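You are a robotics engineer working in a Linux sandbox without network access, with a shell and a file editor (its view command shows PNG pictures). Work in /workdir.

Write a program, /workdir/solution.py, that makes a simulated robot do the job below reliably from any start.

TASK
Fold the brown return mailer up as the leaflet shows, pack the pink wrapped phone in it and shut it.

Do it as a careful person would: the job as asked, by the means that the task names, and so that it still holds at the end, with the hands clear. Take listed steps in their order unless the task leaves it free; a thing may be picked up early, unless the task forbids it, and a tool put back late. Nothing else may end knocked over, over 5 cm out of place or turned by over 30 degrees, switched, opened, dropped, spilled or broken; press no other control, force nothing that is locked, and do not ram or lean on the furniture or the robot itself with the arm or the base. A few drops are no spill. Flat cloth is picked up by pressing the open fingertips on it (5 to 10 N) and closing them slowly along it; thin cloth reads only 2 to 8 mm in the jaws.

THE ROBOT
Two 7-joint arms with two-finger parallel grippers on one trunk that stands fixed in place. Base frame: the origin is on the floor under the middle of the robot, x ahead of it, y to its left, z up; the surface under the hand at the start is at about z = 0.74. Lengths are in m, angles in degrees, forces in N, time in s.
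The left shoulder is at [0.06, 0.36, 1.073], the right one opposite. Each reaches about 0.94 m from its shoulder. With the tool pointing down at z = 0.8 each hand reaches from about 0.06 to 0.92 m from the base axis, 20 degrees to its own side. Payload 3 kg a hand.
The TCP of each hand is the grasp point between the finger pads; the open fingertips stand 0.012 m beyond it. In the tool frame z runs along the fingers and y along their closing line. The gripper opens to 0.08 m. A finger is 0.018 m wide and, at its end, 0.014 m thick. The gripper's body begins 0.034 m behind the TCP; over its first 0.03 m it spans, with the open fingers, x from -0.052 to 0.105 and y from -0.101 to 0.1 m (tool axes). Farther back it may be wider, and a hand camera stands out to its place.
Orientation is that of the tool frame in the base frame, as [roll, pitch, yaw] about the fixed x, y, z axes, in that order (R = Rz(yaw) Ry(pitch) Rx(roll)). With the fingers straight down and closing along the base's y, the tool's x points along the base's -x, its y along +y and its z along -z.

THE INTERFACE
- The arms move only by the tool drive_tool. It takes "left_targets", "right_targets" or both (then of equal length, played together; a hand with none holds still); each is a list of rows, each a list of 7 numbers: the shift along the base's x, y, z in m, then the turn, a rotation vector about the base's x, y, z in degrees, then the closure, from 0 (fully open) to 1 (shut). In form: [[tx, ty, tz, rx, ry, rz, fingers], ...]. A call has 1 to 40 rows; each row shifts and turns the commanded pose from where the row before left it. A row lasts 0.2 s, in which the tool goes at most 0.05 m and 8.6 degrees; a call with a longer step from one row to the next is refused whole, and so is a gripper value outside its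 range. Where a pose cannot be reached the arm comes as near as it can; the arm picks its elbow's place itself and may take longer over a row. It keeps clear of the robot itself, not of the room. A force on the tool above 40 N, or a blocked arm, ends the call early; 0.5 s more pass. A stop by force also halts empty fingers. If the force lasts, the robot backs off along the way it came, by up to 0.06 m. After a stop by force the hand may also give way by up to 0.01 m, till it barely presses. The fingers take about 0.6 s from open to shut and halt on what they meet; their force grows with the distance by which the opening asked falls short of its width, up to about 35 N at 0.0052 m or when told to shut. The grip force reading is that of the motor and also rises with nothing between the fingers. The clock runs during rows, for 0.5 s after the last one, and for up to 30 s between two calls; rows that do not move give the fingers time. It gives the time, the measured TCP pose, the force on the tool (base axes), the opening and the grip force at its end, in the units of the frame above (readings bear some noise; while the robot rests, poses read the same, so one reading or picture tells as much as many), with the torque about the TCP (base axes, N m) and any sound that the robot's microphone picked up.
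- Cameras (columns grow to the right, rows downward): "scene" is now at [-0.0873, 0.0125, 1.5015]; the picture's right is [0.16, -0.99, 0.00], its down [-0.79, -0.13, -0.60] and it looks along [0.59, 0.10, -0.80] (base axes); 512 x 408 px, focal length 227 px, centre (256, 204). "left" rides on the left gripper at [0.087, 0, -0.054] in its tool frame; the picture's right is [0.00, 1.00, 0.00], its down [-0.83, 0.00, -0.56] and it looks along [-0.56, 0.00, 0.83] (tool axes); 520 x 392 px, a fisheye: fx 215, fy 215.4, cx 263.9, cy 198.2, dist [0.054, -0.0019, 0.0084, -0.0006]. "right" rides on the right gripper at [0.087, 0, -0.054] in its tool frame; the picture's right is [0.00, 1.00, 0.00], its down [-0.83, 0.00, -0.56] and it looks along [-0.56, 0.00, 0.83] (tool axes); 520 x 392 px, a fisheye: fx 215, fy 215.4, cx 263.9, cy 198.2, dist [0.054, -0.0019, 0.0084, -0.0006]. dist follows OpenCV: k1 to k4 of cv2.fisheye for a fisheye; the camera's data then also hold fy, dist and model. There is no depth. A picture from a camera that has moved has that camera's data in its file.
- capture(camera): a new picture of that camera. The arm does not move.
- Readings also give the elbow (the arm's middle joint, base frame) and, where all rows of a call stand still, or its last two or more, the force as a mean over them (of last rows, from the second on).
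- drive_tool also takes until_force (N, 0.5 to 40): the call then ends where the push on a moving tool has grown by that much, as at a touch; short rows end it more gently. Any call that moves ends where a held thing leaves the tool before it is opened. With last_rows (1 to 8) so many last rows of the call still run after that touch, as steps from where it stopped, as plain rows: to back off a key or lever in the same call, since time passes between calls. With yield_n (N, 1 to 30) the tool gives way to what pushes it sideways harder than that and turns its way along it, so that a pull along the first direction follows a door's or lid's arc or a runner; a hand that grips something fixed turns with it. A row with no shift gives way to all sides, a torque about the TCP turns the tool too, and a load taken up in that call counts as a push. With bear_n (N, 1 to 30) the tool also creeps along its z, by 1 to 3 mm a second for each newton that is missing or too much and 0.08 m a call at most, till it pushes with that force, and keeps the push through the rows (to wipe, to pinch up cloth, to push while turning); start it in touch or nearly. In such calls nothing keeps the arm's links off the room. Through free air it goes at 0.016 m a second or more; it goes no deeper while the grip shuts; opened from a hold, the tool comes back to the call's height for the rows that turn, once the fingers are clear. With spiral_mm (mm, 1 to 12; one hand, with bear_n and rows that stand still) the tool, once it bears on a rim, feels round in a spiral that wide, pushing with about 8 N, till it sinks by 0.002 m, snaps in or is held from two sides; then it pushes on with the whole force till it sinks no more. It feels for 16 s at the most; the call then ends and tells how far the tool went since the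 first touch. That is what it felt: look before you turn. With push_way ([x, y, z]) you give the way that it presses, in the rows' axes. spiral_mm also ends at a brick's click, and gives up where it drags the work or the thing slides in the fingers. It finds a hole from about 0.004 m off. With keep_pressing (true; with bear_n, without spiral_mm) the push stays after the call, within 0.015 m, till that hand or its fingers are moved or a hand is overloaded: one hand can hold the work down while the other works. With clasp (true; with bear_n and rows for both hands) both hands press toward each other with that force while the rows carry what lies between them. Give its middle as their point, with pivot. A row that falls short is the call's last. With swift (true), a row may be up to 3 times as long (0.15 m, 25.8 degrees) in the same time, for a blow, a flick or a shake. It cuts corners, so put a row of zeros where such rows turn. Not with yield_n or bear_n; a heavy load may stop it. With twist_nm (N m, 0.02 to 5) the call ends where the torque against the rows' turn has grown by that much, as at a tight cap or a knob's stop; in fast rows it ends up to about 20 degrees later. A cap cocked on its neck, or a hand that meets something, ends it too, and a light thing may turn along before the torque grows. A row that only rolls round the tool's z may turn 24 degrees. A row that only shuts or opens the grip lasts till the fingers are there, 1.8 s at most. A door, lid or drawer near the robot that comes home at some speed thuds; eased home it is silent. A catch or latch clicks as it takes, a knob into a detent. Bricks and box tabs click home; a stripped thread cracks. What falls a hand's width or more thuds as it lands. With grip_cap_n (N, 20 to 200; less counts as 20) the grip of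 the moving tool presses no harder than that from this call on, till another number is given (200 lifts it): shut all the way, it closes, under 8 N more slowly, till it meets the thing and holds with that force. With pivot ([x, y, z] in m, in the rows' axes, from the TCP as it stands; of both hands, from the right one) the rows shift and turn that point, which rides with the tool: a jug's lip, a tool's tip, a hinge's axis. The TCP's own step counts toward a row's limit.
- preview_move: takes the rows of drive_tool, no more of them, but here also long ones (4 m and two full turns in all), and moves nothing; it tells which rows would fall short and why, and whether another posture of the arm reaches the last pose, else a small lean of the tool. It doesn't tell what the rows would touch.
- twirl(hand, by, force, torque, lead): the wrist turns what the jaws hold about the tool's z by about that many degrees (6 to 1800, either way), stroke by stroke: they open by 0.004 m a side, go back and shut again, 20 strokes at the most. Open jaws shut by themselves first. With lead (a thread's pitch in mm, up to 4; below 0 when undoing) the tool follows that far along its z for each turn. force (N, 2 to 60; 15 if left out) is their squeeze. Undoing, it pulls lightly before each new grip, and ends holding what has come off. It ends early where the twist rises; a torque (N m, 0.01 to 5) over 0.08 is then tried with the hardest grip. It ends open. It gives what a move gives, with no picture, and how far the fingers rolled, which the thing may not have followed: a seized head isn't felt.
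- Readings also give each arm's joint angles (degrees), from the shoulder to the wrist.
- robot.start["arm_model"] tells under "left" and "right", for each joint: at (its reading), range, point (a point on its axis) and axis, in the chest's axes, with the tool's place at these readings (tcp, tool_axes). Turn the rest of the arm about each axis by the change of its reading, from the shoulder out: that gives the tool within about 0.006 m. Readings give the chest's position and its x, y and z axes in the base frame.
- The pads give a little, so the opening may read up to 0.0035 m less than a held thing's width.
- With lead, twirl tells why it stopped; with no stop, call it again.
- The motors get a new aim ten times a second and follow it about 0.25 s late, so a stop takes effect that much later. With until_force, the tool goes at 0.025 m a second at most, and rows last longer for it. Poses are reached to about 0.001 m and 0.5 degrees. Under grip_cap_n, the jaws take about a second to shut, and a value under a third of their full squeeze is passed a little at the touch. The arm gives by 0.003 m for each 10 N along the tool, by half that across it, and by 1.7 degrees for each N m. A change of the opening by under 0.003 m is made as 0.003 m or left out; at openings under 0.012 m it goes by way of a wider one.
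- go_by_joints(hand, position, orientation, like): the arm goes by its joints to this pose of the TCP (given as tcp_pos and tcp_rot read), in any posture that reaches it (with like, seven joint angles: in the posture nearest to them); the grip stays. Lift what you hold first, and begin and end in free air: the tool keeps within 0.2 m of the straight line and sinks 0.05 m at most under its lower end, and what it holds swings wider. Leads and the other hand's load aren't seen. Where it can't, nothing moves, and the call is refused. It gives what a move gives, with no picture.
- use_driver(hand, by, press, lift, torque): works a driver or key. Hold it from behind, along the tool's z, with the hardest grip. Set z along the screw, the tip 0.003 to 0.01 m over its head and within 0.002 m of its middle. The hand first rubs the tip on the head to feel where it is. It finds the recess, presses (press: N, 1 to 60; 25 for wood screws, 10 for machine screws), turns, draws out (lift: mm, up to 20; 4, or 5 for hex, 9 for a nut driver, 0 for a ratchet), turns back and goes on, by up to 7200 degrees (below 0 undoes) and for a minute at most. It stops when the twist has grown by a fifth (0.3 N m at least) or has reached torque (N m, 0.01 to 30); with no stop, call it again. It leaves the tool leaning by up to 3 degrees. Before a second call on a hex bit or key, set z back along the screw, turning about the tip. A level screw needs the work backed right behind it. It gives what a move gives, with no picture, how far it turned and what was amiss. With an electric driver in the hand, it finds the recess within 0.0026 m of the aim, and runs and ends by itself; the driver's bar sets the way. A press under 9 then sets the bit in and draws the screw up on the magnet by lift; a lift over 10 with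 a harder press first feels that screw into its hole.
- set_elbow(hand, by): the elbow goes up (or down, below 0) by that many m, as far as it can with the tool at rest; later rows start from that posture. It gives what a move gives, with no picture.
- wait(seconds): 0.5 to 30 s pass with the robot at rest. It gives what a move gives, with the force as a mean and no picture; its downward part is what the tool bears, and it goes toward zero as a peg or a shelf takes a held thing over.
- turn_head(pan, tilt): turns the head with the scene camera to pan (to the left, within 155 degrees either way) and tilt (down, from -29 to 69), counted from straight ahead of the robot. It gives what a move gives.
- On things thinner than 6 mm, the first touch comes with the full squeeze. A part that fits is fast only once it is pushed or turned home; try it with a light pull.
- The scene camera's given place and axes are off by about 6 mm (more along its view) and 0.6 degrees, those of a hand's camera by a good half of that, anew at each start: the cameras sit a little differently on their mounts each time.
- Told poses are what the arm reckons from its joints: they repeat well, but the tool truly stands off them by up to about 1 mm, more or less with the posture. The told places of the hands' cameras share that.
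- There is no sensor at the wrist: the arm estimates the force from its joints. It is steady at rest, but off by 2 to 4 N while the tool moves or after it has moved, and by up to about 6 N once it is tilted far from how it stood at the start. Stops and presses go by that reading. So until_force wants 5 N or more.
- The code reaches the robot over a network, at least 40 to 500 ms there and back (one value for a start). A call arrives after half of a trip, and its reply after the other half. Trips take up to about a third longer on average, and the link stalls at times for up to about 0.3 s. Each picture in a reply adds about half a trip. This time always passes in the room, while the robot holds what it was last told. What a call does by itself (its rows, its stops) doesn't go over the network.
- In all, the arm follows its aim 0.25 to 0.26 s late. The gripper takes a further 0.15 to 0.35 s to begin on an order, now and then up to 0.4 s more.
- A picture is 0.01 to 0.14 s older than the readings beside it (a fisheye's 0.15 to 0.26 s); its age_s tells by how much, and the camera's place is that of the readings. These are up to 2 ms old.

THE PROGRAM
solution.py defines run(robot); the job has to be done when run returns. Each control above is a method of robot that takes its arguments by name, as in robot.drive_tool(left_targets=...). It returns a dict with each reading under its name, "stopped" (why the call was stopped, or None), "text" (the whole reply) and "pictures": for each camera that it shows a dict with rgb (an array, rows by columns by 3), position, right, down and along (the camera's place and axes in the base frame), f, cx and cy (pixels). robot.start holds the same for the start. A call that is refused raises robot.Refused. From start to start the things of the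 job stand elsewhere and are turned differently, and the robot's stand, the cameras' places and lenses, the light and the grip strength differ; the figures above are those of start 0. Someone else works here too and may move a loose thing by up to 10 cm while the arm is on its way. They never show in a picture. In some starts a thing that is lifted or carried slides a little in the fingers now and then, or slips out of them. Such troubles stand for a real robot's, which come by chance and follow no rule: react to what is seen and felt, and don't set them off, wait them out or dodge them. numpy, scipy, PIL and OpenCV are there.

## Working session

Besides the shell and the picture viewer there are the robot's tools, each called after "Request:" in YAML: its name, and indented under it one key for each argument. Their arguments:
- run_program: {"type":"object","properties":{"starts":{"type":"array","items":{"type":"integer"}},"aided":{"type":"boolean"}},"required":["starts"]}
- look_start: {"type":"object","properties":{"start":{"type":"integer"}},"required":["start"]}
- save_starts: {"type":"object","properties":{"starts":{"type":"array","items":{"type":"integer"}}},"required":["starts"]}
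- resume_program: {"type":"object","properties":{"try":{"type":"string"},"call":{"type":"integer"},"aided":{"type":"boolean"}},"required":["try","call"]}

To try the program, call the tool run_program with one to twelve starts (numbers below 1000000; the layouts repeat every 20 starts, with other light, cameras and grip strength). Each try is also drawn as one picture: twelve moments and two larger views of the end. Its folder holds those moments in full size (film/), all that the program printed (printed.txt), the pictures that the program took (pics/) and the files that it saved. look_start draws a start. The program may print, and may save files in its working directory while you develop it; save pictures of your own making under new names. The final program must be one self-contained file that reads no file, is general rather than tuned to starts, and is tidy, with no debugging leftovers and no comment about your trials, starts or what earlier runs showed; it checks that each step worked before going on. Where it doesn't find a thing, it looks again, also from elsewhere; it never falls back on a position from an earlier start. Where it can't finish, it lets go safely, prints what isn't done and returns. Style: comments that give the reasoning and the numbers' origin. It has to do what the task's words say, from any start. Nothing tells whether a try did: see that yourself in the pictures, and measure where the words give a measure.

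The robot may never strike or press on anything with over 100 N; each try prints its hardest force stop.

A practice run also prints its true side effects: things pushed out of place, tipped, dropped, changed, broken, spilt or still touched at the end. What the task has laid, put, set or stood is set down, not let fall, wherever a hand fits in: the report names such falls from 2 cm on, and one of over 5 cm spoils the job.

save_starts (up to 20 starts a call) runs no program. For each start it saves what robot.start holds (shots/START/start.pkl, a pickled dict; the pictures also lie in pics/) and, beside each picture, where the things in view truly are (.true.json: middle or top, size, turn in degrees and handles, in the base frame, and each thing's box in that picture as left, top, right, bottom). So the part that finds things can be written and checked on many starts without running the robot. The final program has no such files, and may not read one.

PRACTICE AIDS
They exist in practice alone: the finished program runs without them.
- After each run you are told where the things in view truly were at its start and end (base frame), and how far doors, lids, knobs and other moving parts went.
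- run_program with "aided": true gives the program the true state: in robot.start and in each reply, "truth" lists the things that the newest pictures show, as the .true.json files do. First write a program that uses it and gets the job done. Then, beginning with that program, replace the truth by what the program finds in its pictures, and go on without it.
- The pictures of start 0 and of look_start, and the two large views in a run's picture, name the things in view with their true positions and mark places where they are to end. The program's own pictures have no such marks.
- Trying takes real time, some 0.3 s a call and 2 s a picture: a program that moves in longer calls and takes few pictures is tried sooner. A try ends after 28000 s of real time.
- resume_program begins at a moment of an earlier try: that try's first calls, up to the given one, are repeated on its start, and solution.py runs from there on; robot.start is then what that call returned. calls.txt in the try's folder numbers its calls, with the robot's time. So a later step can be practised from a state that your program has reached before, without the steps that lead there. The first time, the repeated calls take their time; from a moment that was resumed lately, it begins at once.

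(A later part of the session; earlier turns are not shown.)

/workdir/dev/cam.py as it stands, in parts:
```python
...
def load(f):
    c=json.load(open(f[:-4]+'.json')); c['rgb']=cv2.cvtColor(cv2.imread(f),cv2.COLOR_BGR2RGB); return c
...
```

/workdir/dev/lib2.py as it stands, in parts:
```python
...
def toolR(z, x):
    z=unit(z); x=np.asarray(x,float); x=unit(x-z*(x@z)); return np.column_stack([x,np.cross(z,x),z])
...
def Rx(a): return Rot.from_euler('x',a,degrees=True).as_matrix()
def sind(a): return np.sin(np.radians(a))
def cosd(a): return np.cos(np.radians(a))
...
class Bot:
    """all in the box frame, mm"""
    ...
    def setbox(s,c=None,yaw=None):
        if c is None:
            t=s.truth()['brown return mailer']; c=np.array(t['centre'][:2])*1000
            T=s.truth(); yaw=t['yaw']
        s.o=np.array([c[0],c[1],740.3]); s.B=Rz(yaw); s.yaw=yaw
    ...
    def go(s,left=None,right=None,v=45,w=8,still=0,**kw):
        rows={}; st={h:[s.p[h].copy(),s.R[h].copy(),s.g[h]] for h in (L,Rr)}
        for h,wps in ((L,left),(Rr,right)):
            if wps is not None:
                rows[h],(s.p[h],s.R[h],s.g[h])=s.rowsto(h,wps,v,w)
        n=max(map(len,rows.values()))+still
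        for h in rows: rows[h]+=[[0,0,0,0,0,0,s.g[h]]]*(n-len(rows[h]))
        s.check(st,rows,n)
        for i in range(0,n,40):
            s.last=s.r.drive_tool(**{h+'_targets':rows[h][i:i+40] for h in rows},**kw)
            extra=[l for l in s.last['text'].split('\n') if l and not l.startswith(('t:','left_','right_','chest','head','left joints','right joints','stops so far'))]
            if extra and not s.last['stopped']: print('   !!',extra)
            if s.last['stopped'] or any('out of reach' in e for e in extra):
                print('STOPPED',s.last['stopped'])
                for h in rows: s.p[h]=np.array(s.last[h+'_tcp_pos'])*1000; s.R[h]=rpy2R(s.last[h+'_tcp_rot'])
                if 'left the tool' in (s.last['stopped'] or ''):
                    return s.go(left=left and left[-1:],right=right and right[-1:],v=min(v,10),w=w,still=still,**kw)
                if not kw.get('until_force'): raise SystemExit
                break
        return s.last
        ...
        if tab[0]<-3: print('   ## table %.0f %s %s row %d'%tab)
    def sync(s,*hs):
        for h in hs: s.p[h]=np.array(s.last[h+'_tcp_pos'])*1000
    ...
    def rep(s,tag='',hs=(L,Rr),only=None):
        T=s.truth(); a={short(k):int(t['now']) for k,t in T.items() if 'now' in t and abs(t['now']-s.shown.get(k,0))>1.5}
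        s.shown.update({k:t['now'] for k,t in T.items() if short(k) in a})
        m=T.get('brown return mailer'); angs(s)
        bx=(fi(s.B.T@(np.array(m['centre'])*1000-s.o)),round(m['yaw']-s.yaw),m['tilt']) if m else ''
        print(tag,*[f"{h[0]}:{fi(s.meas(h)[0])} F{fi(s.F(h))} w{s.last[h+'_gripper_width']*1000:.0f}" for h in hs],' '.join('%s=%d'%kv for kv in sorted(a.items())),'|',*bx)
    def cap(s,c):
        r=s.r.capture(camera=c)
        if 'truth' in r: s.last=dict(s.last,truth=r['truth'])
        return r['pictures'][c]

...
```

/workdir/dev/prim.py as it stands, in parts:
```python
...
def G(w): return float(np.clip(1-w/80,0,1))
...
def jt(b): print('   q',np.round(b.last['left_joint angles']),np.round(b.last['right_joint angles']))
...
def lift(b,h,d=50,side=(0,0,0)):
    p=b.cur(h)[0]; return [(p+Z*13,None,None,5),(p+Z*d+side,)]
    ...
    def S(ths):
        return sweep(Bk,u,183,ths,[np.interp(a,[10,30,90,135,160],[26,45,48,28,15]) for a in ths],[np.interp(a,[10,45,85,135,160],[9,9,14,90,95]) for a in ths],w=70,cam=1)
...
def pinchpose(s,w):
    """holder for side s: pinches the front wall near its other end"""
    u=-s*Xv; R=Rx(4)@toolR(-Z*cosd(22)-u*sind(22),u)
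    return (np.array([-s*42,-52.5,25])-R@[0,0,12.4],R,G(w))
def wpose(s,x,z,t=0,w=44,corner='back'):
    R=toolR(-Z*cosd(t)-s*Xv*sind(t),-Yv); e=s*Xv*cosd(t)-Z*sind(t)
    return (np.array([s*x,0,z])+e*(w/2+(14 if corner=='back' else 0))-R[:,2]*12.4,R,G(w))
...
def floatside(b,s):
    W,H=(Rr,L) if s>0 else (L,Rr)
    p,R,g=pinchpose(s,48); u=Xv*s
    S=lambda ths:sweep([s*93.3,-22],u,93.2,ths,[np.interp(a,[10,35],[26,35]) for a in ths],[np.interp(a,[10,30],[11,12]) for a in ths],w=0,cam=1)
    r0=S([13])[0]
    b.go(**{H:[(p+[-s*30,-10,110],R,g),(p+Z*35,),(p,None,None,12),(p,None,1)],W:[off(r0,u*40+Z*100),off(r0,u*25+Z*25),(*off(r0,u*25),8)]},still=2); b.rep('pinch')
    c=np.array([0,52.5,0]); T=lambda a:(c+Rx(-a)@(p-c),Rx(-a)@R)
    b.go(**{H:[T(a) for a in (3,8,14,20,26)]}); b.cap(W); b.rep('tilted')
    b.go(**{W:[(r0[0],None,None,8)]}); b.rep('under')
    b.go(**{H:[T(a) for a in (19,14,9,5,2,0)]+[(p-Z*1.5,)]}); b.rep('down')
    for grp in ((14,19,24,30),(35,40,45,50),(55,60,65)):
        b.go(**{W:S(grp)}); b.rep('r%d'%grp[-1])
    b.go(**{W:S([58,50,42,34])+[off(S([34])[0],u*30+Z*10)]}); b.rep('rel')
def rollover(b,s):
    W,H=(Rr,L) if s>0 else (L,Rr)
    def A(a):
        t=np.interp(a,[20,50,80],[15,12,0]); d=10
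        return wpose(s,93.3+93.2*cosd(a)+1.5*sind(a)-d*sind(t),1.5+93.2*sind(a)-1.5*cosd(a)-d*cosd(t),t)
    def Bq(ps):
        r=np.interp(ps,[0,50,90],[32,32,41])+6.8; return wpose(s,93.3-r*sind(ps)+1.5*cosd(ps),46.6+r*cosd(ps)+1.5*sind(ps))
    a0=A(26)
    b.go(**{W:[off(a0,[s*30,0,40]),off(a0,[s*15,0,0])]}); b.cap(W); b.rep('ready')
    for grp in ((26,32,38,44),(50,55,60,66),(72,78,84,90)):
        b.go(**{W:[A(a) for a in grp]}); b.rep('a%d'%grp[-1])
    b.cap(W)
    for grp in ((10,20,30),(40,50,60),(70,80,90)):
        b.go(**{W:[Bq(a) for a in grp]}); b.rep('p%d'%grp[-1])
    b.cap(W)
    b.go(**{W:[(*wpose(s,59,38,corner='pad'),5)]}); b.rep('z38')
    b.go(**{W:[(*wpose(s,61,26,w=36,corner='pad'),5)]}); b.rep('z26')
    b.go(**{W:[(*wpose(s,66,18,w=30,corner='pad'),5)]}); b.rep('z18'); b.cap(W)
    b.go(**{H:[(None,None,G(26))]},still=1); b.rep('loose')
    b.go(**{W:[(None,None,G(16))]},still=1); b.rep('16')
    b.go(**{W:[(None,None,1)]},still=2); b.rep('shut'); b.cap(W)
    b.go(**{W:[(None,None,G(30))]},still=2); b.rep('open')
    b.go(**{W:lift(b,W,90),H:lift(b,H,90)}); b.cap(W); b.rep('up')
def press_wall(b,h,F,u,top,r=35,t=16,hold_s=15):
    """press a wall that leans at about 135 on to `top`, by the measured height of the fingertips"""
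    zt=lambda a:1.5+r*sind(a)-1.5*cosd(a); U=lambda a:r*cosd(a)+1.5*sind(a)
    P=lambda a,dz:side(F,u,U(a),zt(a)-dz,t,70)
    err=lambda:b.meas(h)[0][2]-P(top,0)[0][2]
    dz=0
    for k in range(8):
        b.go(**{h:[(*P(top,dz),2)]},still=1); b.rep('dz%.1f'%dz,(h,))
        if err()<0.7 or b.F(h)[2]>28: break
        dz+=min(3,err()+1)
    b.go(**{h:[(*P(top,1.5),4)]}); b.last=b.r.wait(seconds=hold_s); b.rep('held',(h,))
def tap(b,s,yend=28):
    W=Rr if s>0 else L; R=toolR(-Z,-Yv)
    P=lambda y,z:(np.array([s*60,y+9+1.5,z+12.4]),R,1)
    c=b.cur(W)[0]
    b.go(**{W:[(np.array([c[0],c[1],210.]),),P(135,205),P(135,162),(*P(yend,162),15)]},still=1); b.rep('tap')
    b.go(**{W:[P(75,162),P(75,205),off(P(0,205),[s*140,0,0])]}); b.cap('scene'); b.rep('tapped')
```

```bash
cd /workdir; cat dev/fk.py; cat dev/dry.py; python3 - <<'E'
import pickle
s=pickle.load(open('shots/17/start.pkl','rb'))
print(s.keys())
for j in s['arm_model']['left']['joints'] if 'joints' in s['arm_model']['left'] else [s['arm_model']['left']]: print(j)
E
tail -8 runs/067_start17/calls.txt
```

```text
import pickle, numpy as np
from scipy.spatial.transform import Rotation as Rot
np.set_printoptions(precision=3,suppress=True,linewidth=200)
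S=pickle.load(open('/workdir/shots/16/start.pkl','rb'))
AM=S['arm_model']; CH=np.array([0,0,1.073])
def fk(h,q):
    m=AM[h]; R=np.eye(3); t=np.zeros(3); P=[];A=[]
    for i in range(7):
        p=R@m['point'][i]+t; a=R@m['axis'][i]; P.append(p); A.append(a)
        D=Rot.from_rotvec(a*np.radians(q[i]-m['at'][i])).as_matrix(); R=D@R; t=D@(t-p)+p
    return np.array(P)+CH,np.array(A),R@m['tcp']+t+CH,R@np.array(m['tool_axes']).T
if __name__=='__main__':
    for h in AM: print(h,AM[h]['axis'],AM[h]['tcp'],AM[h]['tool_axes'])
    for h,q in (('left',[-6.6, 25.0, -0.6, 140.4, 43.6, 21.4, -137.5]),('right',[50.3, 60.6, 4.3, 69.6, -9.1, 54.5, 57.4])):
        P,A,t,R=fk(h,q); print(h); print(np.hstack([P,A])); print(t); print(R)
def ik(h,p,R,q0,fix=None,it=60):
    q=np.array(q0,float)
    for _ in range(it):
        P,A,t,Rc=fk(h,q); e=np.r_[p-t,Rot.from_matrix(R@Rc.T).as_rotvec()*0.3]
        J=np.vstack([np.cross(A,t-P).T,A.T*0.3])
        if fix is not None: J[:,fix]=0
        dq=J.T@np.linalg.solve(J@J.T+1e-5*np.eye(6),e); q+=np.degrees(dq*min(1,0.3/max(1e-9,abs(dq).max())))
        if np.linalg.norm(e)<1e-5: break
    return q,np.linalg.norm(e)
# dry run of solution.py with a fake robot that just integrates the rows
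import sys,pickle,json,numpy as np,importlib.util
from scipy.spatial.transform import Rotation as Rot
n=int(sys.argv[1]); st=pickle.load(open(f'/workdir/shots/{n}/start.pkl','rb'))
T={}
for c in ['scene','left','right']:
    for t in json.load(open(f'/workdir/shots/{n}/pics/000_{c}.true.json'))['things']: T[t['name']]=t
st['truth']=list(T.values())
class Fake:
    class Refused(Exception): pass
    dry=True
    def __init__(s): s.start=st; s.s=dict(st,text='')
    def drive_tool(s,**k):
        s.s=dict(s.s)
        for h in ('left','right'):
            rows=k.get(h+'_targets') or []
            assert len(rows)<=40
            for r in rows:
                lim=3 if k.get('swift') else 1
                assert np.linalg.norm(r[:3])<=0.05*lim and np.linalg.norm(r[3:6])<=24*lim,r
                s.s[h+'_tcp_pos']=list(np.add(s.s[h+'_tcp_pos'],r[:3]))
                s.s[h+'_tcp_rot']=list((Rot.from_rotvec(r[3:6],degrees=True)*Rot.from_euler('xyz',s.s[h+'_tcp_rot'],degrees=True)).as_euler('xyz',degrees=True))
                s.s[h+'_gripper_width']=0.08*(1-r[6])
        s.s['t']=round(s.s['t']+0.5+0.2*max(len(k.get('left_targets') or []),len(k.get('right_targets') or [])),1)
        return s.s
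    def capture(s,camera): return dict(s.s,pictures=st['pictures'])
    def wait(s,seconds): return s.s
sp=importlib.util.spec_from_file_location('s','/workdir/solution.py'); m=importlib.util.module_from_spec(sp); sp.loader.exec_module(m)
m.run(Fake())
dict_keys(['stopped', 'text', 't', 'left_tcp_pos', 'left_tcp_rot', 'left_ft_force', 'left_wrist_torque', 'left_gripper_width', 'left_grasp_force', 'left_joint angles', 'left_elbow', 'right_tcp_pos', 'right_tcp_rot', 'right_ft_force', 'right_wrist_torque', 'right_gripper_width', 'right_grasp_force', 'right_joint angles', 'right_elbow', 'chest position', 'chest axes', 'head pan, tilt', 'pictures', 'arm_model'])
{'at': [5.2, -24.61, 7.22, 143.59, 3.46, 60.87, 10.08], 'range': [[-164.0, 164.0], [-99.0, 99.0], [-164.0, 164.0], [6.0, 174.0], [-164.0, 164.0], [-33.0, 179.0], [-209.0, 119.0]], 'point': [[0.06, 0.36, 0.0], [0.06, 0.36, 0.0], [-0.071, 0.3719, 0.2873], [0.0021, 0.3549, 0.3214], [0.371, 0.2842, 0.2065], [0.371, 0.2842, 0.2065], [0.4577, 0.2687, 0.0995]], 'axis': [[0.0, 0.0, -1.0], [0.0905, 0.9959, 0.0], [0.4147, -0.0377, -0.9092], [0.2036, 0.9777, 0.0523], [-0.8601, 0.1531, 0.4865], [0.175, 0.9846, -0.0004], [-0.0003, 0.0004, 1.0]], 'slides': [False, False, False, False, False, False, False], 'tcp': [0.4577, 0.2687, -0.0005], 'tool_axes': [[-1.0, -0.0001, -0.0002], [-0.0001, 1.0, -0.0004], [0.0003, -0.0004, -1.0]]}
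86 212.9 s drive_tool
87 214.9 s drive_tool
88 218.8 s drive_tool
89 220.7 s drive_tool
90 222.9 s drive_tool
91 223.0 s capture
92 228.6 s drive_tool
93 230.0 s drive_tool
```

```bash
cd /workdir; python3 - <<'E'
s=open('dev/lib2.py').read()
s=s.replace("            extra=[l for l","            s.log()\n            extra=[l for l")
s=s.replace("    def sync(s,*hs):","""    def log(s):
        d={k:v for k,v in s.last.items() if k not in('pictures','text','arm_model')}
        with open('log.jsonl','a') as f: f.write(json.dumps(d,default=lambda o:np.asarray(o).tolist())+'\\n')
    def joints(s,h,p,R,like):
        P=(s.o+s.B@np.asarray(p,float))/1000; Rw=s.B@R
        s.last=s.r.go_by_joints(hand=h,position=[float(x) for x in P],orientation=[float(x) for x in Rot.from_matrix(Rw).as_euler('xyz',degrees=True)],like=[float(x) for x in like])
        s.p[h]=P*1000; s.R[h]=Rw; s.log()
    def sync(s,*hs):""")
open('dev/lib2.py','w').write(s)
E
cat > dev/e46.py <<'E'
def run(robot):
    b=Bot(robot); b.cap('scene'); b.setbox(); jt(b)
    b.joints(L,[-150,-50,170],pinchpose(1,48)[1],[10,10,20,140,-30,48,-38]); jt(b)
    floatside(b,1); jt(b); tap(b,1); jt(b); rollover(b,1)
E
python3 - <<'E'
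s=open('/workdir/dev/prim.py').read()
s=s.replace("""    b.go(**{W:lift(b,W,90),H:lift(b,H,90)}); b.cap(W); b.rep('up')""","""    print({k:round(v) for k,v in b.ang.items() if k[0]=='R' or 'wall' in k},[l for l in b.last['text'].split('\\n') if 'sound' in l or 'click' in l])""")
open('/workdir/dev/prim.py','w').write(s)
E
cat dev/lib2.py dev/prim.py dev/e46.py > solution.py
```

```text
(no output)
```

Request:
resume_program:
  try: "067_start17"
  call: 91
  aided: true

```text
start 17: the program ran to its end; ended at 276 s after 33 calls; force stops 0; side effects: return box right inner is still touched; picture: runs/068_start17/film.png
truly, at the start (base frame, m): brown return mailer middle [0.426, 0.065, 0.741], turned -17.0 degrees; pink wrapped phone middle [0.539, -0.114, 0.751], turned 156.0 degrees; brown return mailer inside top [0.427, 0.068, 0.743], turned -17.0 degrees; red front shell middle [0.564, -0.318, 0.751], turned -90.0 degrees; white keypad middle [0.424, -0.318, 0.756], turned -90.0 degrees; brown return mailer right front ear middle [0.512, -0.038, 0.741], turned to -0.0 degrees (shut 90.0, open 0.0); green keypad board middle [0.564, -0.403, 0.754], turned -90.0 degrees; small display middle [0.424, -0.403, 0.755], turned -90.0 degrees; large parts board middle [0.507, -0.403, 0.746], turned -90.0 degrees; brown return mailer front wall middle [0.405, -0.006, 0.741], turned to 0.0 degrees (shut 90.0, open 0.0); brown return mailer tuck flap middle [0.49, 0.27, 0.741], turned to -0.0 degrees (shut 90.0, open 0.0); brown return mailer right inner wall middle [0.586, 0.016, 0.741], turned to 0.0 degrees (shut 90.0, open 0.0); brown return mailer right wall top middle [0.562, 0.023, 0.741], turned to 0.0 degrees (shut 90.0, open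 0.0); brown return mailer lid middle [0.469, 0.205, 0.741], turned to -0.0 degrees (shut 90.0, open 0.0); brown return mailer right outer wall middle [0.537, 0.03, 0.741], turned to -0.0 degrees (shut 90.0, open 0.0); brown return mailer left lid wing middle [0.376, 0.235, 0.741], turned to 0.0 degrees (shut 90.0, open 0.0)
truly, at the end (base frame, m): brown return mailer middle [0.485, 0.113, 0.741], turned -90.0 degrees; pink wrapped phone middle [0.65, -0.125, 0.751], turned 176.0 degrees; brown return mailer inside top [0.489, 0.113, 0.743], turned -90.0 degrees; brown return mailer right inner wall middle [0.485, 0.035, 0.771], turned to 81.1 degrees (shut 90.0, open 0.0); brown return mailer right outer wall middle [0.485, 0.018, 0.764], turned to 86.9 degrees (shut 90.0, open 0.0); brown return mailer right wall top middle [0.485, 0.02, 0.788], turned to 70.0 degrees (shut 90.0, open 0.0); brown return mailer right back ear middle [0.515, 0.023, 0.764], turned to 89.1 degrees (shut 90.0, open 0.0); brown return mailer right front ear middle [0.452, 0.022, 0.765], turned to 88.8 degrees (shut 90.0, open 0.0); brown return mailer front wall middle [0.43, 0.113, 0.764], turned to 83.0 degrees (shut 90.0, open 0.0); brown return mailer left front ear middle [0.452, 0.204, 0.765], turned to 86.5 degrees (shut 90.0, open 0.0); brown return mailer right lid wing middle [0.541, 0.015, 0.838], turned to 0.3 degrees (shut 90.0, open 0.0); brown return mailer left outer wall middle [0.485, 0.229, 0.742], turned to 0.2 degrees (shut 90.0, open 0.0); brown return mailer left back ear middle [0.516, 0.205, 0.764], turned to 84.4 degrees (shut 90.0, open 0.0); brown return mailer back wall middle [0.537, 0.113, 0.764], turned to 86.7 degrees (shut 90.0, open 0.0); brown return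 mailer left wall top middle [0.485, 0.255, 0.742], turned to 0.0 degrees (shut 90.0, open 0.0); brown return mailer lid middle [0.541, 0.113, 0.836], turned to 1.1 degrees (shut 90.0, open 0.0)
truly, parts that move: brown return mailer right front ear turns from 90 (shut) to 0 (open) degrees: -0 at the start, -1.1 to 164.4 on the way, 88.8 at the end; brown return mailer front wall turns from 90 (shut) to 0 (open) degrees: 0 at the start, 0 to 91.5 on the way, 83 at the end; brown return mailer tuck flap turns from 90 (shut) to 0 (open) degrees: -0 at the start, -0 to 2.6 on the way, 1.5 at the end; brown return mailer right inner wall turns from 90 (shut) to 0 (open) degrees: 0 at the start, 0 to 109.9 on the way, 81.1 at the end; brown return mailer right wall top turns from 90 (shut) to 0 (open) degrees: 0 at the start, 0 to 98.8 on the way, 70 at the end; brown return mailer lid turns from 90 (shut) to 0 (open) degrees: -0 at the start, -0 to 7 on the way, 1.1 at the end; brown return mailer right outer wall turns from 90 (shut) to 0 (open) degrees: -0 at the start, -0 to 90.6 on the way, 86.9 at the end; brown return mailer left lid wing turns from 90 (shut) to 0 (open) degrees: 0 at the start, 0 to 0.1 on the way, 0.1 at the end
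   q [ -84.   21.   76.  152. -112.   15.   95.] [113.  18. -72. 139.  24.  31.  23.]
   q [  56.  -17.  -48.  162.   23.   24. -103.] [113.  18. -72. 139.  24.  32.  23.]
pinch l:-47,-53,37 F2,-1,-0 w3 r:218,-21,19 F0,-0,-2 w0 Lbear=84 Lfear=86 Rbear=85 Rfear=85 bwall=73 fwall=86 | -1,0,2 0 0
tilted l:-47,-26,79 F-2,-1,1 w3 r:218,-22,19 F0,-0,-2 w0  | -1,7,24 0 26
under l:-47,-26,79 F-1,-1,0 w3 r:195,-22,18 F1,-0,-2 w0  | -1,7,24 0 26
down l:-47,-53,37 F1,-0,9 w3 r:195,-22,18 F1,-0,-2 w0 Rinn=3 Rout=8 Rtop=4 | -1,1,2 0 0
r30 l:-47,-53,37 F0,-0,8 w3 r:184,-22,42 F1,1,-2 w0 Rinn=9 Rout=19 Rtop=10 | -1,1,2 0 0
r50 l:-47,-53,37 F-1,-0,9 w3 r:163,-22,67 F-1,1,-3 w0 Rout=41 | -1,1,2 0 0
r65 l:-47,-53,37 F0,1,7 w3 r:145,-22,80 F1,1,-2 w0 Rinn=7 Rout=56 Rtop=8 | -1,1,2 0 0
rel l:-47,-53,37 F-2,-0,8 w3 r:211,-22,58 F-1,0,-1 w0 Rinn=1 Rout=25 Rtop=1 | -1,1,1 0 0
   q [  73.   26.  -40.  146.   97.   31. -146.] [  58.   24.  -28.  139.   93.   40. -142.]
tap l:-47,-54,36 F-1,-5,8 w3 r:62,40,175 F1,4,0 w0 bwall=89 fwall=88 lid=7 tuck=2 | -0,-1,4 0 3
tapped l:-47,-53,37 F-1,-2,9 w3 r:202,11,217 F-0,-0,-1 w0 fwall=86 lid=1 | -1,0,2 0 0
   q [  73.   26.  -40.  146.   97.   31. -146.] [  0.   3.  32. 133.  -2.  44.  33.]
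ready l:-47,-53,37 F2,-2,7 w3 r:230,1,34 F-1,-0,-1 w44 bwall=87 | -1,1,2 0 0
a44 l:-47,-53,37 F-1,-0,5 w3 r:199,1,60 F1,0,-1 w44 Rinn=3 Rout=40 Rtop=4 | -1,1,2 0 0
a66 l:-47,-53,37 F-1,-1,7 w3 r:170,2,84 F1,1,-0 w44 Rinn=6 Rout=58 Rtop=7 | -1,1,2 0 0
a90 l:-47,-53,37 F-1,-2,6 w3 r:132,1,97 F2,-1,1 w44 Rbear=88 Rfear=88 Rout=82 | -1,1,1 0 0
p30 l:-47,-53,37 F-0,-2,7 w3 r:113,1,94 F2,-1,1 w44 Rbear=90 Rfear=90 Rinn=11 Rout=90 Rtop=14 | -1,1,1 0 0
p60 l:-47,-53,37 F-0,-2,7 w3 r:97,1,80 F2,-0,0 w44 Rtop=44 | -1,1,2 0 0
p90 l:-47,-53,37 F-1,-1,7 w3 r:84,1,61 F1,-0,2 w44 Rinn=9 Rtop=79 | -1,1,1 0 0
z38 l:-47,-53,37 F-1,-1,7 w3 r:83,1,51 F1,1,1 w44 Rtop=97 | -1,1,1 0 0
z26 l:-47,-53,37 F0,-1,7 w3 r:80,1,39 F0,0,3 w36 Rinn=31 | -1,1,1 0 0
z18 l:-47,-53,37 F1,-1,7 w3 r:82,1,31 F-1,1,2 w31 Rinn=47 | 0,0,1 0 0
loose l:-46,-53,37 F1,-1,0 w26 r:82,1,31 F-1,1,1 w31  | 1,-0,1 0 0
16 l:-46,-53,37 F1,-1,0 w26 r:83,1,31 F1,0,1 w18 Rinn=80 Rtop=82 fwall=83 | -3,1,2 0 0
shut l:-46,-53,37 F1,-1,0 w26 r:82,1,31 F1,-1,3 w9 Rinn=109 Rtop=70 | -8,1,2 0 0
open l:-46,-53,37 F1,-1,0 w26 r:83,1,31 F1,-0,0 w30 Rinn=81 Rout=86 | -2,1,1 0 0
{'fwall': 83, 'Rinn': 81, 'Rtop': 70, 'Rout': 87, 'bwall': 87, 'Rfear': 89, 'Rbear': 89, 'Rwing': 0} []
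```

```bash
cd /workdir; tail -9 runs/068_start17/calls.txt; cat > dev/e47.py <<'E'
def run(robot):
    b=Bot(robot); b.cap('right'); b.setbox(); b.g[L]=1; s=1; W=Rr
    for w in (26,21,17,13,10,7):
        b.go(right=[(*wpose(s,95.3-w,18,w=w,corner='pad'),3)],still=2); b.rep('w%d'%w); print('    ',[l for l in b.last['text'].split('\n') if 'sound' in l or 'click' in l or 'heard' in l])
    b.cap(W)
    b.go(**{W:[(None,None,G(30))]},still=2); b.rep('open'); print(b.last['text'])
    print({k:round(v) for k,v in b.ang.items() if k[0]=='R' or 'wall' in k})
E
cat dev/lib2.py dev/prim.py dev/e47.py > solution.py
```

```text
116 266.2 s drive_tool
117 267.4 s drive_tool
118 268.4 s drive_tool
119 268.5 s capture
120 270.4 s drive_tool
121 271.8 s drive_tool
122 273.6 s drive_tool
123 273.6 s capture
124 275.7 s drive_tool
```

Request:
resume_program:
  try: "068_start17"
  call: 119
  aided: true

```text
start 17: the program ran to its end; ended at 282 s after 9 calls; force stops 1, the hardest at 45 N; side effects: return box front is still touched; return box right inner is still touched; picture: runs/069_start17/film.png
truly, at the start (base frame, m): brown return mailer middle [0.426, 0.065, 0.741], turned -17.0 degrees; pink wrapped phone middle [0.539, -0.114, 0.751], turned 156.0 degrees; brown return mailer inside top [0.427, 0.068, 0.743], turned -17.0 degrees; red front shell middle [0.564, -0.318, 0.751], turned -90.0 degrees; white keypad middle [0.424, -0.318, 0.756], turned -90.0 degrees; brown return mailer right front ear middle [0.512, -0.038, 0.741], turned to -0.0 degrees (shut 90.0, open 0.0); green keypad board middle [0.564, -0.403, 0.754], turned -90.0 degrees; small display middle [0.424, -0.403, 0.755], turned -90.0 degrees; large parts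 board middle [0.507, -0.403, 0.746], turned -90.0 degrees; brown return mailer front wall middle [0.405, -0.006, 0.741], turned to 0.0 degrees (shut 90.0, open 0.0); brown return mailer tuck flap middle [0.49, 0.27, 0.741], turned to -0.0 degrees (shut 90.0, open 0.0); brown return mailer right inner wall middle [0.586, 0.016, 0.741], turned to 0.0 degrees (shut 90.0, open 0.0); brown return mailer right wall top middle [0.562, 0.023, 0.741], turned to 0.0 degrees (shut 90.0, open 0.0); brown return mailer lid middle [0.469, 0.205, 0.741], turned to -0.0 degrees (shut 90.0, open 0.0); brown return mailer right outer wall middle [0.537, 0.03, 0.741], turned to -0.0 degrees (shut 90.0, open 0.0); brown return mailer left lid wing middle [0.376, 0.235, 0.741], turned to 0.0 degrees (shut 90.0, open 0.0)
truly, at the end (base frame, m): brown return mailer middle [0.485, 0.117, 0.742], turned -89.0 degrees; pink wrapped phone middle [0.65, -0.125, 0.751], turned 176.0 degrees; brown return mailer inside top [0.489, 0.117, 0.743], turned -89.0 degrees; brown return mailer right outer wall middle [0.487, 0.023, 0.764], turned to 88.6 degrees (shut 90.0, open 0.0); brown return mailer right inner wall middle [0.487, 0.035, 0.768], turned to 99.6 degrees (shut 90.0, open 0.0); brown return mailer right wall top middle [0.487, 0.026, 0.788], turned to 66.4 degrees (shut 90.0, open 0.0); brown return mailer right front ear middle [0.456, 0.027, 0.764], turned to 89.3 degrees (shut 90.0, open 0.0); brown return mailer right back ear middle [0.52, 0.028, 0.766], turned to 89.1 degrees (shut 90.0, open 0.0); brown return mailer front wall middle [0.432, 0.116, 0.764], turned to 86.2 degrees (shut 90.0, open 0.0); brown return mailer left front ear middle [0.453, 0.208, 0.764], turned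 to 86.7 degrees (shut 90.0, open 0.0); brown return mailer left outer wall middle [0.483, 0.233, 0.742], turned to 0.4 degrees (shut 90.0, open 0.0); brown return mailer right lid wing middle [0.553, 0.021, 0.837], turned to 0.2 degrees (shut 90.0, open 0.0); brown return mailer left back ear middle [0.516, 0.21, 0.766], turned to 84.5 degrees (shut 90.0, open 0.0); brown return mailer back wall middle [0.54, 0.118, 0.764], turned to 82.0 degrees (shut 90.0, open 0.0); brown return mailer left wall top middle [0.483, 0.259, 0.742], turned to 0.0 degrees (shut 90.0, open 0.0); brown return mailer lid middle [0.551, 0.118, 0.835], turned to -1.4 degrees (shut 90.0, open 0.0)
truly, parts that move: brown return mailer right front ear turns from 90 (shut) to 0 (open) degrees: -0 at the start, -0 to 90.1 on the way, 89.3 at the end; brown return mailer front wall turns from 90 (shut) to 0 (open) degrees: 0 at the start, 0 to 86.9 on the way, 86.2 at the end; brown return mailer tuck flap turns from 90 (shut) to 0 (open) degrees: -0 at the start, -0.4 to 0.5 on the way, -0.4 at the end; brown return mailer right inner wall turns from 90 (shut) to 0 (open) degrees: 0 at the start, 0 to 110.4 on the way, 99.6 at the end; brown return mailer right wall top turns from 90 (shut) to 0 (open) degrees: 0 at the start, 0 to 76.7 on the way, 66.4 at the end; brown return mailer lid turns from 90 (shut) to 0 (open) degrees: -0 at the start, -1.6 to 2.2 on the way, -1.4 at the end; brown return mailer right outer wall turns from 90 (shut) to 0 (open) degrees: -0 at the start, -0 to 90.6 on the way, 88.6 at the end; brown return mailer left lid wing turns from 90 (shut) to 0 (open) degrees: 0 at the start, 0 to 0.1 on the way, 0.1 at the end
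w26 l:-46,-53,36 F2,-1,4 w3 r:84,-0,26 F-1,1,0 w26 Lbear=84 Lfear=86 Rbear=89 Rfear=89 Rinn=81 Rout=88 Rtop=76 bwall=81 fwall=86 lid=-1 | 0,0,1 0 0
     []
w21 l:-46,-53,36 F3,-0,3 w3 r:86,-0,26 F-2,1,-1 w21 Rinn=86 | 0,0,2 0 0
     []
w17 l:-46,-53,36 F4,1,4 w3 r:88,-0,26 F-2,1,-2 w17 Rinn=92 | 0,0,2 0 0
     []
w13 l:-46,-53,36 F3,1,4 w3 r:90,-1,26 F-2,1,-1 w12 Rinn=106 Rtop=70 | 1,-0,2 0 0
     []
w10 l:-45,-53,36 F5,1,4 w3 r:92,-1,26 F-4,1,-1 w10 Rinn=109 Rout=89 | 1,-0,2 0 0
     []
w7 l:-44,-53,36 F7,-0,4 w3 r:92,-1,26 F-7,-0,-1 w9  | 2,-0,2 0 0
     []
open l:-46,-53,36 F2,-0,4 w3 r:92,-2,26 F-1,1,-1 w30 Rinn=99 Rtop=66 | 0,0,2 0 0
t: 281.6
left_tcp_pos: [0.4309, 0.1623, 0.7761]
left_tcp_rot: [175.8, 21.8, 89.5]
left_ft_force: [-0.2, -2.3, 3.5]
left_mean force: [-0.15, -3.03, 3.8]
left_wrist_torque: [0.24, 0.01, -0.08]
left_gripper_width: 0.0029
left_grasp_force: 41.4
left_joint angles: [73.3, 26.0, -40.7, 145.9, 97.7, 31.3, -145.6]
left_elbow: [0.1668, 0.1888, 1.3299]
right_tcp_pos: [0.4851, 0.025, 0.7665]
right_tcp_rot: [-179.7, -0.2, -179.0]
right_ft_force: [1.0, 1.3, -1.2]
right_mean force: [1.05, 1.32, -0.95]
right_wrist_torque: [-0.1, 0.02, -0.01]
right_gripper_width: 0.0304
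right_grasp_force: 0.7
right_joint angles: [33.9, 35.1, 7.5, 119.7, -10.0, 26.1, 48.1]
right_elbow: [0.2601, -0.2121, 1.2851]
right joints allow a turn about the tool's z of: [80.0, -290.0]
chest position: [-0.0, 0.0001, 1.0731]
chest axes: [[1.0, 0.0, 0.0], [0.0, 1.0, 0.0], [0.0, 0.0, 1.0]]
head pan, tilt: [-2.8, 54.7]
stops so far: 1, the hardest at 45 N
{'Rinn': 100, 'Rout': 89, 'Rtop': 66, 'Rfear': 89, 'Rbear': 89, 'fwall': 86, 'Rwing': 0, 'bwall': 82}
```

```bash
cd /workdir; diff runs/068_start17/calls.txt runs/069_start17/calls.txt | head -30; ls runs/069_start17 runs/069_start17/film; python3 - <<'E'
import json
for l in open('/workdir/runs/068_start17/log.jsonl'):
    d=json.loads(l); print(d['t'],[round(x) for x in d['left_joint angles']],[round(x) for x in d['right_joint angles']],d['right_tcp_pos'])
E
```

```text
97,124c97,128
< 97 237.2 s drive_tool
< 98 239.2 s drive_tool
< 99 240.6 s drive_tool
< 100 242.0 s drive_tool
< 101 243.2 s drive_tool
< 102 244.9 s drive_tool
< 103 252.9 s drive_tool
< 104 255.1 s drive_tool
< 105 255.2 s capture
< 106 256.8 s drive_tool
< 107 256.9 s capture
< 108 258.3 s drive_tool
< 109 259.7 s drive_tool
< 110 261.2 s drive_tool
< 111 261.3 s capture
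< 112 262.5 s drive_tool
< 113 263.7 s drive_tool
< 114 264.9 s drive_tool
< 115 265.0 s capture
< 116 266.2 s drive_tool
< 117 267.4 s drive_tool
< 118 268.4 s drive_tool
< 119 268.5 s capture
< 120 270.4 s drive_tool
< 121 271.8 s drive_tool
< 122 273.6 s drive_tool
< 123 273.6 s capture
< 124 275.7 s drive_tool
---
runs/069_start17:
calls.txt
film
film.png
log.jsonl
pics
printed.txt
solution.py

runs/069_start17/film:
00_223s.png
01_223s.png
02_235s.png
03_235s.png
04_252s.png
05_252s.png
06_266s.png
07_266s.png
08_282s.png
09_282s.png
10_282s.png
11_282s.png
228.6 [56, -17, -48, 162, 23, 24, -103] [113, 18, -72, 139, 24, 32, 23] [0.4613, -0.0491, 0.9169]
233.3 [74, 26, -41, 146, 97, 32, -146] [59, 30, -27, 136, 93, 34, -140] [0.4626, -0.1075, 0.7591]
234.9 [68, 28, -48, 134, 60, 60, -112] [59, 30, -27, 136, 93, 34, -140] [0.4625, -0.1073, 0.7592]
237.2 [68, 28, -48, 134, 60, 60, -112] [61, 31, -26, 134, 93, 34, -138] [0.4624, -0.0837, 0.758]
239.2 [73, 26, -40, 146, 97, 31, -146] [61, 31, -26, 134, 93, 34, -138] [0.4623, -0.0838, 0.758]
240.6 [73, 26, -40, 146, 97, 31, -146] [60, 27, -26, 135, 95, 37, -140] [0.4625, -0.0734, 0.7826]
242.0 [73, 26, -40, 146, 97, 31, -146] [60, 24, -26, 135, 93, 36, -137] [0.4623, -0.052, 0.8075]
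243.2 [73, 26, -40, 146, 97, 31, -146] [62, 23, -25, 134, 92, 35, -134] [0.4621, -0.0342, 0.8201]
244.9 [73, 26, -40, 146, 97, 31, -146] [58, 24, -28, 139, 93, 40, -142] [0.4622, -0.0998, 0.7979]
252.9 [74, 26, -40, 146, 98, 31, -147] [13, 26, 30, 111, -18, 47, 53] [0.5242, 0.0493, 0.9155]
255.1 [73, 26, -40, 146, 97, 31, -146] [0, 3, 32, 133, -2, 44, 33] [0.4954, -0.0905, 0.9577]
256.8 [73, 26, -40, 146, 97, 31, -146] [-2, 28, 27, 141, 6, 8, 16] [0.4849, -0.1191, 0.774]
258.3 [73, 26, -40, 146, 97, 31, -146] [4, 25, 25, 139, 6, 12, 21] [0.4851, -0.0878, 0.7998]
259.7 [73, 26, -40, 146, 97, 31, -146] [18, 21, 16, 135, -2, 22, 35] [0.4856, -0.0595, 0.8247]
261.2 [73, 26, -40, 146, 97, 31, -146] [26, 22, 12, 129, -9, 30, 45] [0.4854, -0.0213, 0.8373]
262.5 [73, 26, -40, 146, 97, 31, -146] [28, 24, 12, 126, -9, 30, 47] [0.4851, -0.0023, 0.8341]
263.7 [73, 26, -40, 146, 97, 31, -146] [29, 27, 12, 124, -10, 30, 49] [0.4852, 0.0137, 0.8208]
264.9 [73, 26, -40, 146, 97, 31, -146] [31, 31, 11, 121, -11, 29, 50] [0.4849, 0.0274, 0.8016]
266.2 [73, 26, -40, 146, 97, 31, -146] [31, 32, 10, 121, -12, 28, 51] [0.4851, 0.0282, 0.7909]
267.4 [73, 26, -40, 146, 97, 31, -146] [32, 34, 10, 120, -12, 27, 51] [0.4853, 0.0305, 0.7796]
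268.4 [73, 26, -40, 146, 97, 31, -146] [32, 35, 9, 120, -12, 26, 51] [0.4852, 0.0285, 0.7717]
270.4 [73, 26, -40, 146, 97, 31, -146] [32, 35, 9, 120, -12, 26, 51] [0.4851, 0.0287, 0.7711]
271.8 [73, 26, -40, 146, 97, 31, -146] [32, 35, 10, 120, -12, 26, 51] [0.4855, 0.0282, 0.771]
273.6 [73, 26, -40, 146, 97, 31, -146] [32, 35, 9, 120, -12, 26, 51] [0.4854, 0.0286, 0.7715]
275.7 [73, 26, -40, 146, 97, 31, -146] [32, 35, 9, 120, -12, 26, 51] [0.4847, 0.0284, 0.7715]
```

View /workdir/runs/069_start17/film.png

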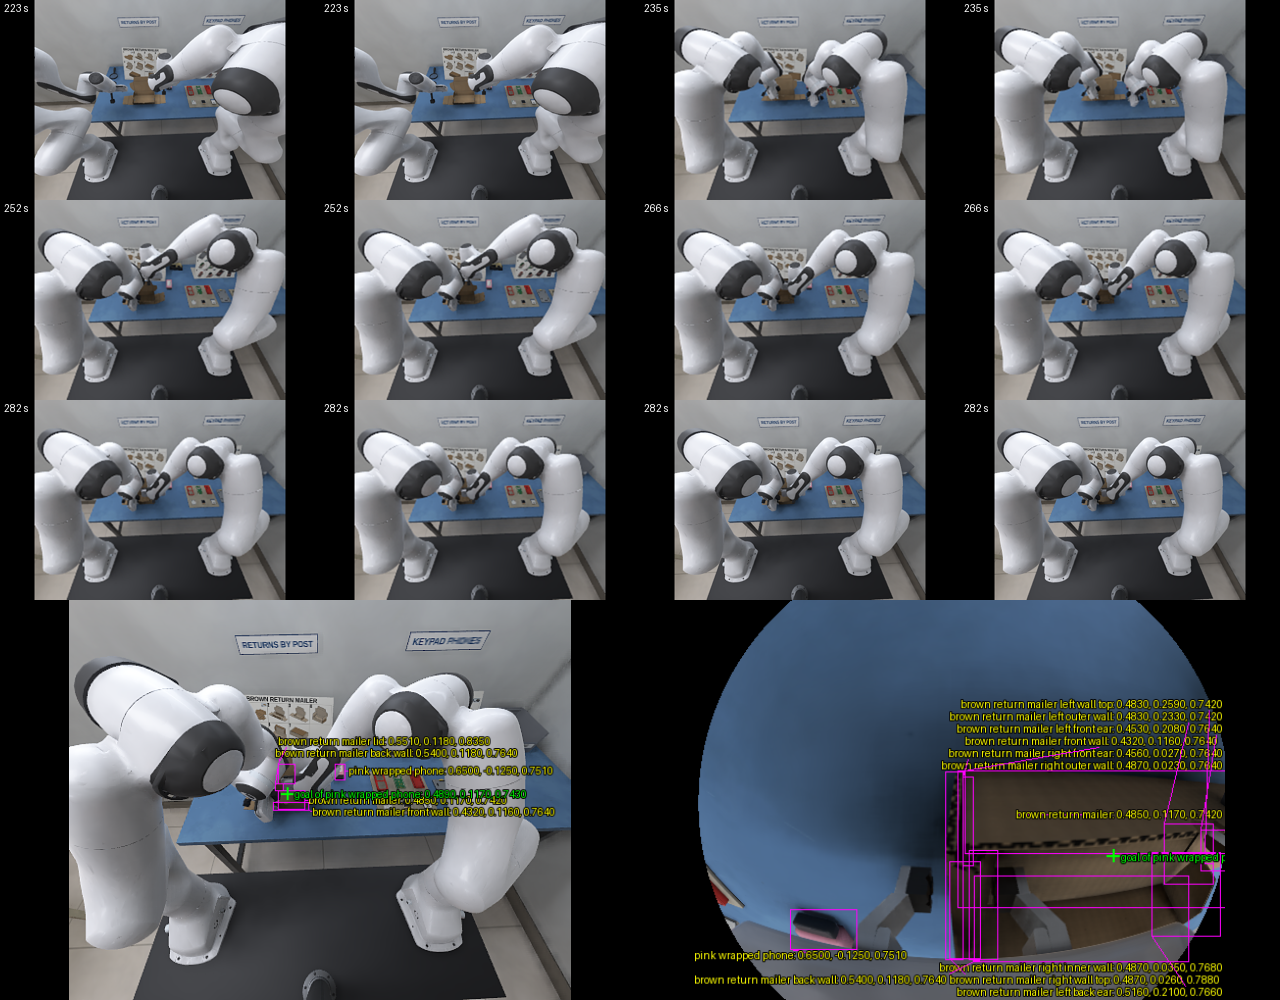

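```bash
cd /workdir; python3 - <<'E'
s=open('/workdir/dev/prim.py').read()
s=s.replace("R=Rx(4)@toolR(-Z*cosd(22)-u*sind(22),u)\n    return (np.array([-s*42,-52.5,25])","R=toolR(-Z*cosd(22)-u*sind(22),u)\n    return (np.array([-s*42,-51.4,25])")
s=s.replace("r0=S([13])[0]","r0=S([16])[0]").replace("for grp in ((14,19,24,30),","for grp in ((19,24,30),")
i=s.index("    b.go(**{W:[(*wpose(s,66,18,w=30"); j=s.index("def press_wall")
s=s[:i]+"""    for w in (30,25,21,17,13,10,7):
        b.go(**{W:[(*wpose(s,95.5-w,18,w=w,corner='pad'),4)]},still=1); b.rep('w%d'%w)
    b.cap(W)
    b.go(**{W:[(None,None,G(30))]},still=2); b.rep('open')
    print({k:round(v) for k,v in b.ang.items() if k[0]=='R' or 'wall' in k})
"""+s[j:]
open('/workdir/dev/prim.py','w').write(s)
s=open('/workdir/dev/lib2.py').read()
s=s.replace("'stops so far'))]","'stops so far','sound: none'))]")
open('/workdir/dev/lib2.py','w').write(s)
E
cat dev/lib2.py dev/prim.py dev/e46.py > solution.py
```

```text
(no output)
```

Request:
resume_program:
  try: "067_start17"
  call: 91
  aided: true

```text
start 17: the program ran to its end; ended at 279 s after 37 calls; force stops 0; side effects: return box front is still touched; picture: runs/070_start17/film.png
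truly, at the start (base frame, m): brown return mailer middle [0.426, 0.065, 0.741], turned -17.0 degrees; pink wrapped phone middle [0.539, -0.114, 0.751], turned 156.0 degrees; brown return mailer inside top [0.427, 0.068, 0.743], turned -17.0 degrees; red front shell middle [0.564, -0.318, 0.751], turned -90.0 degrees; white keypad middle [0.424, -0.318, 0.756], turned -90.0 degrees; brown return mailer right front ear middle [0.512, -0.038, 0.741], turned to -0.0 degrees (shut 90.0, open 0.0); green keypad board middle [0.564, -0.403, 0.754], turned -90.0 degrees; small display middle [0.424, -0.403, 0.755], turned -90.0 degrees; large parts board middle [0.507, -0.403, 0.746], turned -90.0 degrees; brown return mailer front wall middle [0.405, -0.006, 0.741], turned to 0.0 degrees (shut 90.0, open 0.0); brown return mailer tuck flap middle [0.49, 0.27, 0.741], turned to -0.0 degrees (shut 90.0, open 0.0); brown return mailer right inner wall middle [0.586, 0.016, 0.741], turned to 0.0 degrees (shut 90.0, open 0.0); brown return mailer right wall top middle [0.562, 0.023, 0.741], turned to 0.0 degrees (shut 90.0, open 0.0); brown return mailer lid middle [0.469, 0.205, 0.741], turned to -0.0 degrees (shut 90.0, open 0.0); brown return mailer right outer wall middle [0.537, 0.03, 0.741], turned to -0.0 degrees (shut 90.0, open 0.0); brown return mailer left lid wing middle [0.376, 0.235, 0.741], turned to 0.0 degrees (shut 90.0, open 0.0)
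truly, at the end (base frame, m): brown return mailer middle [0.484, 0.111, 0.742], turned -90.0 degrees; pink wrapped phone middle [0.65, -0.125, 0.751], turned 176.0 degrees; brown return mailer inside top [0.488, 0.111, 0.743], turned -90.0 degrees; brown return mailer right outer wall middle [0.484, 0.017, 0.764], turned to 89.5 degrees (shut 90.0, open 0.0); brown return mailer right inner wall middle [0.484, 0.024, 0.766], turned to 100.4 degrees (shut 90.0, open 0.0); brown return mailer right wall top middle [0.484, 0.021, 0.787], turned to 78.5 degrees (shut 90.0, open 0.0); brown return mailer right back ear middle [0.514, 0.021, 0.764], turned to 89.4 degrees (shut 90.0, open 0.0); brown return mailer right front ear middle [0.454, 0.021, 0.763], turned to 89.4 degrees (shut 90.0, open 0.0); brown return mailer front wall middle [0.433, 0.111, 0.764], turned to 89.8 degrees (shut 90.0, open 0.0); brown return mailer left front ear middle [0.455, 0.202, 0.763], turned to 86.7 degrees (shut 90.0, open 0.0); brown return mailer right lid wing middle [0.539, 0.013, 0.838], turned to 0.3 degrees (shut 90.0, open 0.0); brown return mailer left outer wall middle [0.485, 0.227, 0.742], turned to 0.9 degrees (shut 90.0, open 0.0); brown return mailer left back ear middle [0.516, 0.203, 0.764], turned to 84.5 degrees (shut 90.0, open 0.0); brown return mailer back wall middle [0.537, 0.111, 0.764], turned to 86.8 degrees (shut 90.0, open 0.0); brown return mailer left wall top middle [0.485, 0.253, 0.742], turned to 0.0 degrees (shut 90.0, open 0.0); brown return mailer lid middle [0.54, 0.111, 0.836], turned to 1.2 degrees (shut 90.0, open 0.0)
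truly, parts that move: brown return mailer right front ear turns from 90 (shut) to 0 (open) degrees: -0 at the start, -0 to 90.1 on the way, 89.4 at the end; brown return mailer front wall turns from 90 (shut) to 0 (open) degrees: 0 at the start, 0 to 90.2 on the way, 89.8 at the end; brown return mailer tuck flap turns from 90 (shut) to 0 (open) degrees: -0 at the start, -0 to 8.6 on the way, 8.6 at the end; brown return mailer right inner wall turns from 90 (shut) to 0 (open) degrees: 0 at the start, 0 to 105 on the way, 100.4 at the end; brown return mailer right wall top turns from 90 (shut) to 0 (open) degrees: 0 at the start, 0 to 99.2 on the way, 78.5 at the end; brown return mailer lid turns from 90 (shut) to 0 (open) degrees: -0 at the start, -0 to 12.4 on the way, 1.2 at the end; brown return mailer right outer wall turns from 90 (shut) to 0 (open) degrees: -0 at the start, -0 to 90.6 on the way, 89.5 at the end; brown return mailer left lid wing turns from 90 (shut) to 0 (open) degrees: 0 at the start, 0 to 0.1 on the way, 0.1 at the end
w3 r:162,-22,67 F-0,0,-2 w0 Rout=42 | -1,1,2 0 0
r65 l:-47,-51,36 F-0,0,8 w3 r:143,-22,80 F0,0,-3 w0 Rout=58 | -1,0,2 0 0
rel l:-47,-51,36 F-0,-0,8 w3 r:209,-21,58 F-2,2,-1 w0 Rinn=1 Rout=25 Rtop=1 | -1,0,2 0 0
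   q [  65.   24.  -34.  145.   88.   31. -139.] [  59.   24.  -30.  138.   93.   40. -142.]
tap l:-47,-53,36 F-0,-6,8 w3 r:61,41,177 F0,7,2 w0 bwall=84 lid=12 tuck=8 | -0,-2,3 -1 1
tapped l:-47,-51,36 F-1,1,7 w3 r:200,11,218 F-1,1,0 w0 bwall=88 lid=1 | -1,0,2 0 0
   q [  65.   24.  -34.  145.   88.   31. -139.] [  3.   3.  29. 133.  -2.  43.  33.]
ready l:-47,-51,36 F-0,-2,8 w3 r:229,1,34 F-1,0,-0 w44  | -1,0,2 0 0
a44 l:-48,-51,36 F-1,-0,6 w3 r:197,1,60 F-1,0,-2 w44 Rinn=3 Rout=41 Rtop=3 | -2,1,2 0 0
a66 l:-48,-51,36 F0,0,6 w3 r:168,1,85 F1,-0,-1 w44 Rinn=6 Rout=59 Rtop=7 | -2,1,2 0 0
a90 l:-48,-51,36 F0,0,6 w3 r:131,2,97 F1,1,-1 w44 Rbear=88 Rfear=88 Rout=83 | -2,1,2 0 0
p30 l:-48,-51,36 F-0,-1,8 w3 r:112,2,94 F3,-1,2 w44 Rinn=12 Rout=90 Rtop=15 | -2,1,2 0 0
p60 l:-48,-51,36 F-1,-0,7 w3 r:95,2,81 F3,-1,0 w44 Rtop=46 | -2,1,1 0 0
   ## hands 2 bbox body row 2
p90 l:-48,-51,36 F-0,-1,8 w3 r:81,1,61 F2,0,1 w44 Rinn=9 Rtop=79 | -2,1,1 0 0
   ## hands 2 bbox body row 0
z38 l:-48,-51,36 F-1,-1,8 w3 r:81,1,51 F1,1,2 w44 Rtop=97 | -2,1,1 0 0
   ## hands 2 bbox body row 0
z26 l:-47,-51,36 F1,-0,7 w3 r:78,1,40 F1,1,2 w36 Rinn=27 Rtop=99 | -1,1,1 0 0
   ## hands 2 bbox body row 0
w30 l:-47,-51,36 F-0,-0,7 w3 r:80,1,32 F-0,1,2 w31 Rinn=42 | -1,0,1 0 0
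   ## hands 2 bbox body row 0
w25 l:-47,-51,36 F1,-1,7 w3 r:82,1,30 F-2,0,-0 w25 Rinn=52 | 0,0,1 0 0
   ## hands 2 bbox body row 0
STOPPED stopped in row 2 (right hand): the held thing left the tool; the commanded pose is now the measured one
   ## hands 2 bbox body row 0
w21 l:-47,-51,36 F2,-2,5 w3 r:85,1,30 F0,1,0 w21 Rinn=82 Rout=88 Rtop=78 | -1,0,2 0 0
   ## hands 2 bbox body row 0
w17 l:-47,-51,36 F3,-1,2 w3 r:87,1,30 F-1,2,-1 w17 Rinn=84 Rtop=82 | 0,0,2 0 0
   ## hands 3 bbox body row 0
w13 l:-47,-51,36 F2,-0,2 w3 r:88,1,31 F-1,2,0 w14 Rinn=101 Rtop=71 | -1,0,1 0 0
STOPPED stopped in row 2 (right hand): the held thing left the tool; the commanded pose is now the measured one
w10 l:-46,-51,36 F1,-0,1 w3 r:90,-0,30 F0,1,-1 w10 Rinn=103 Rout=89 Rtop=76 | 0,0,2 0 0
w7 l:-45,-51,36 F3,0,1 w3 r:91,-0,31 F-2,0,-0 w9  | 1,-0,2 -1 0
open l:-46,-51,36 F-0,-0,1 w3 r:92,-0,30 F1,1,-0 w30 Rinn=100 Rtop=78 | 0,0,2 0 0
{'fwall': 90, 'Rinn': 100, 'Rtop': 78, 'Rout': 90, 'bwall': 87, 'Rfear': 89, 'Rbear': 89, 'Rwing': 0}
```

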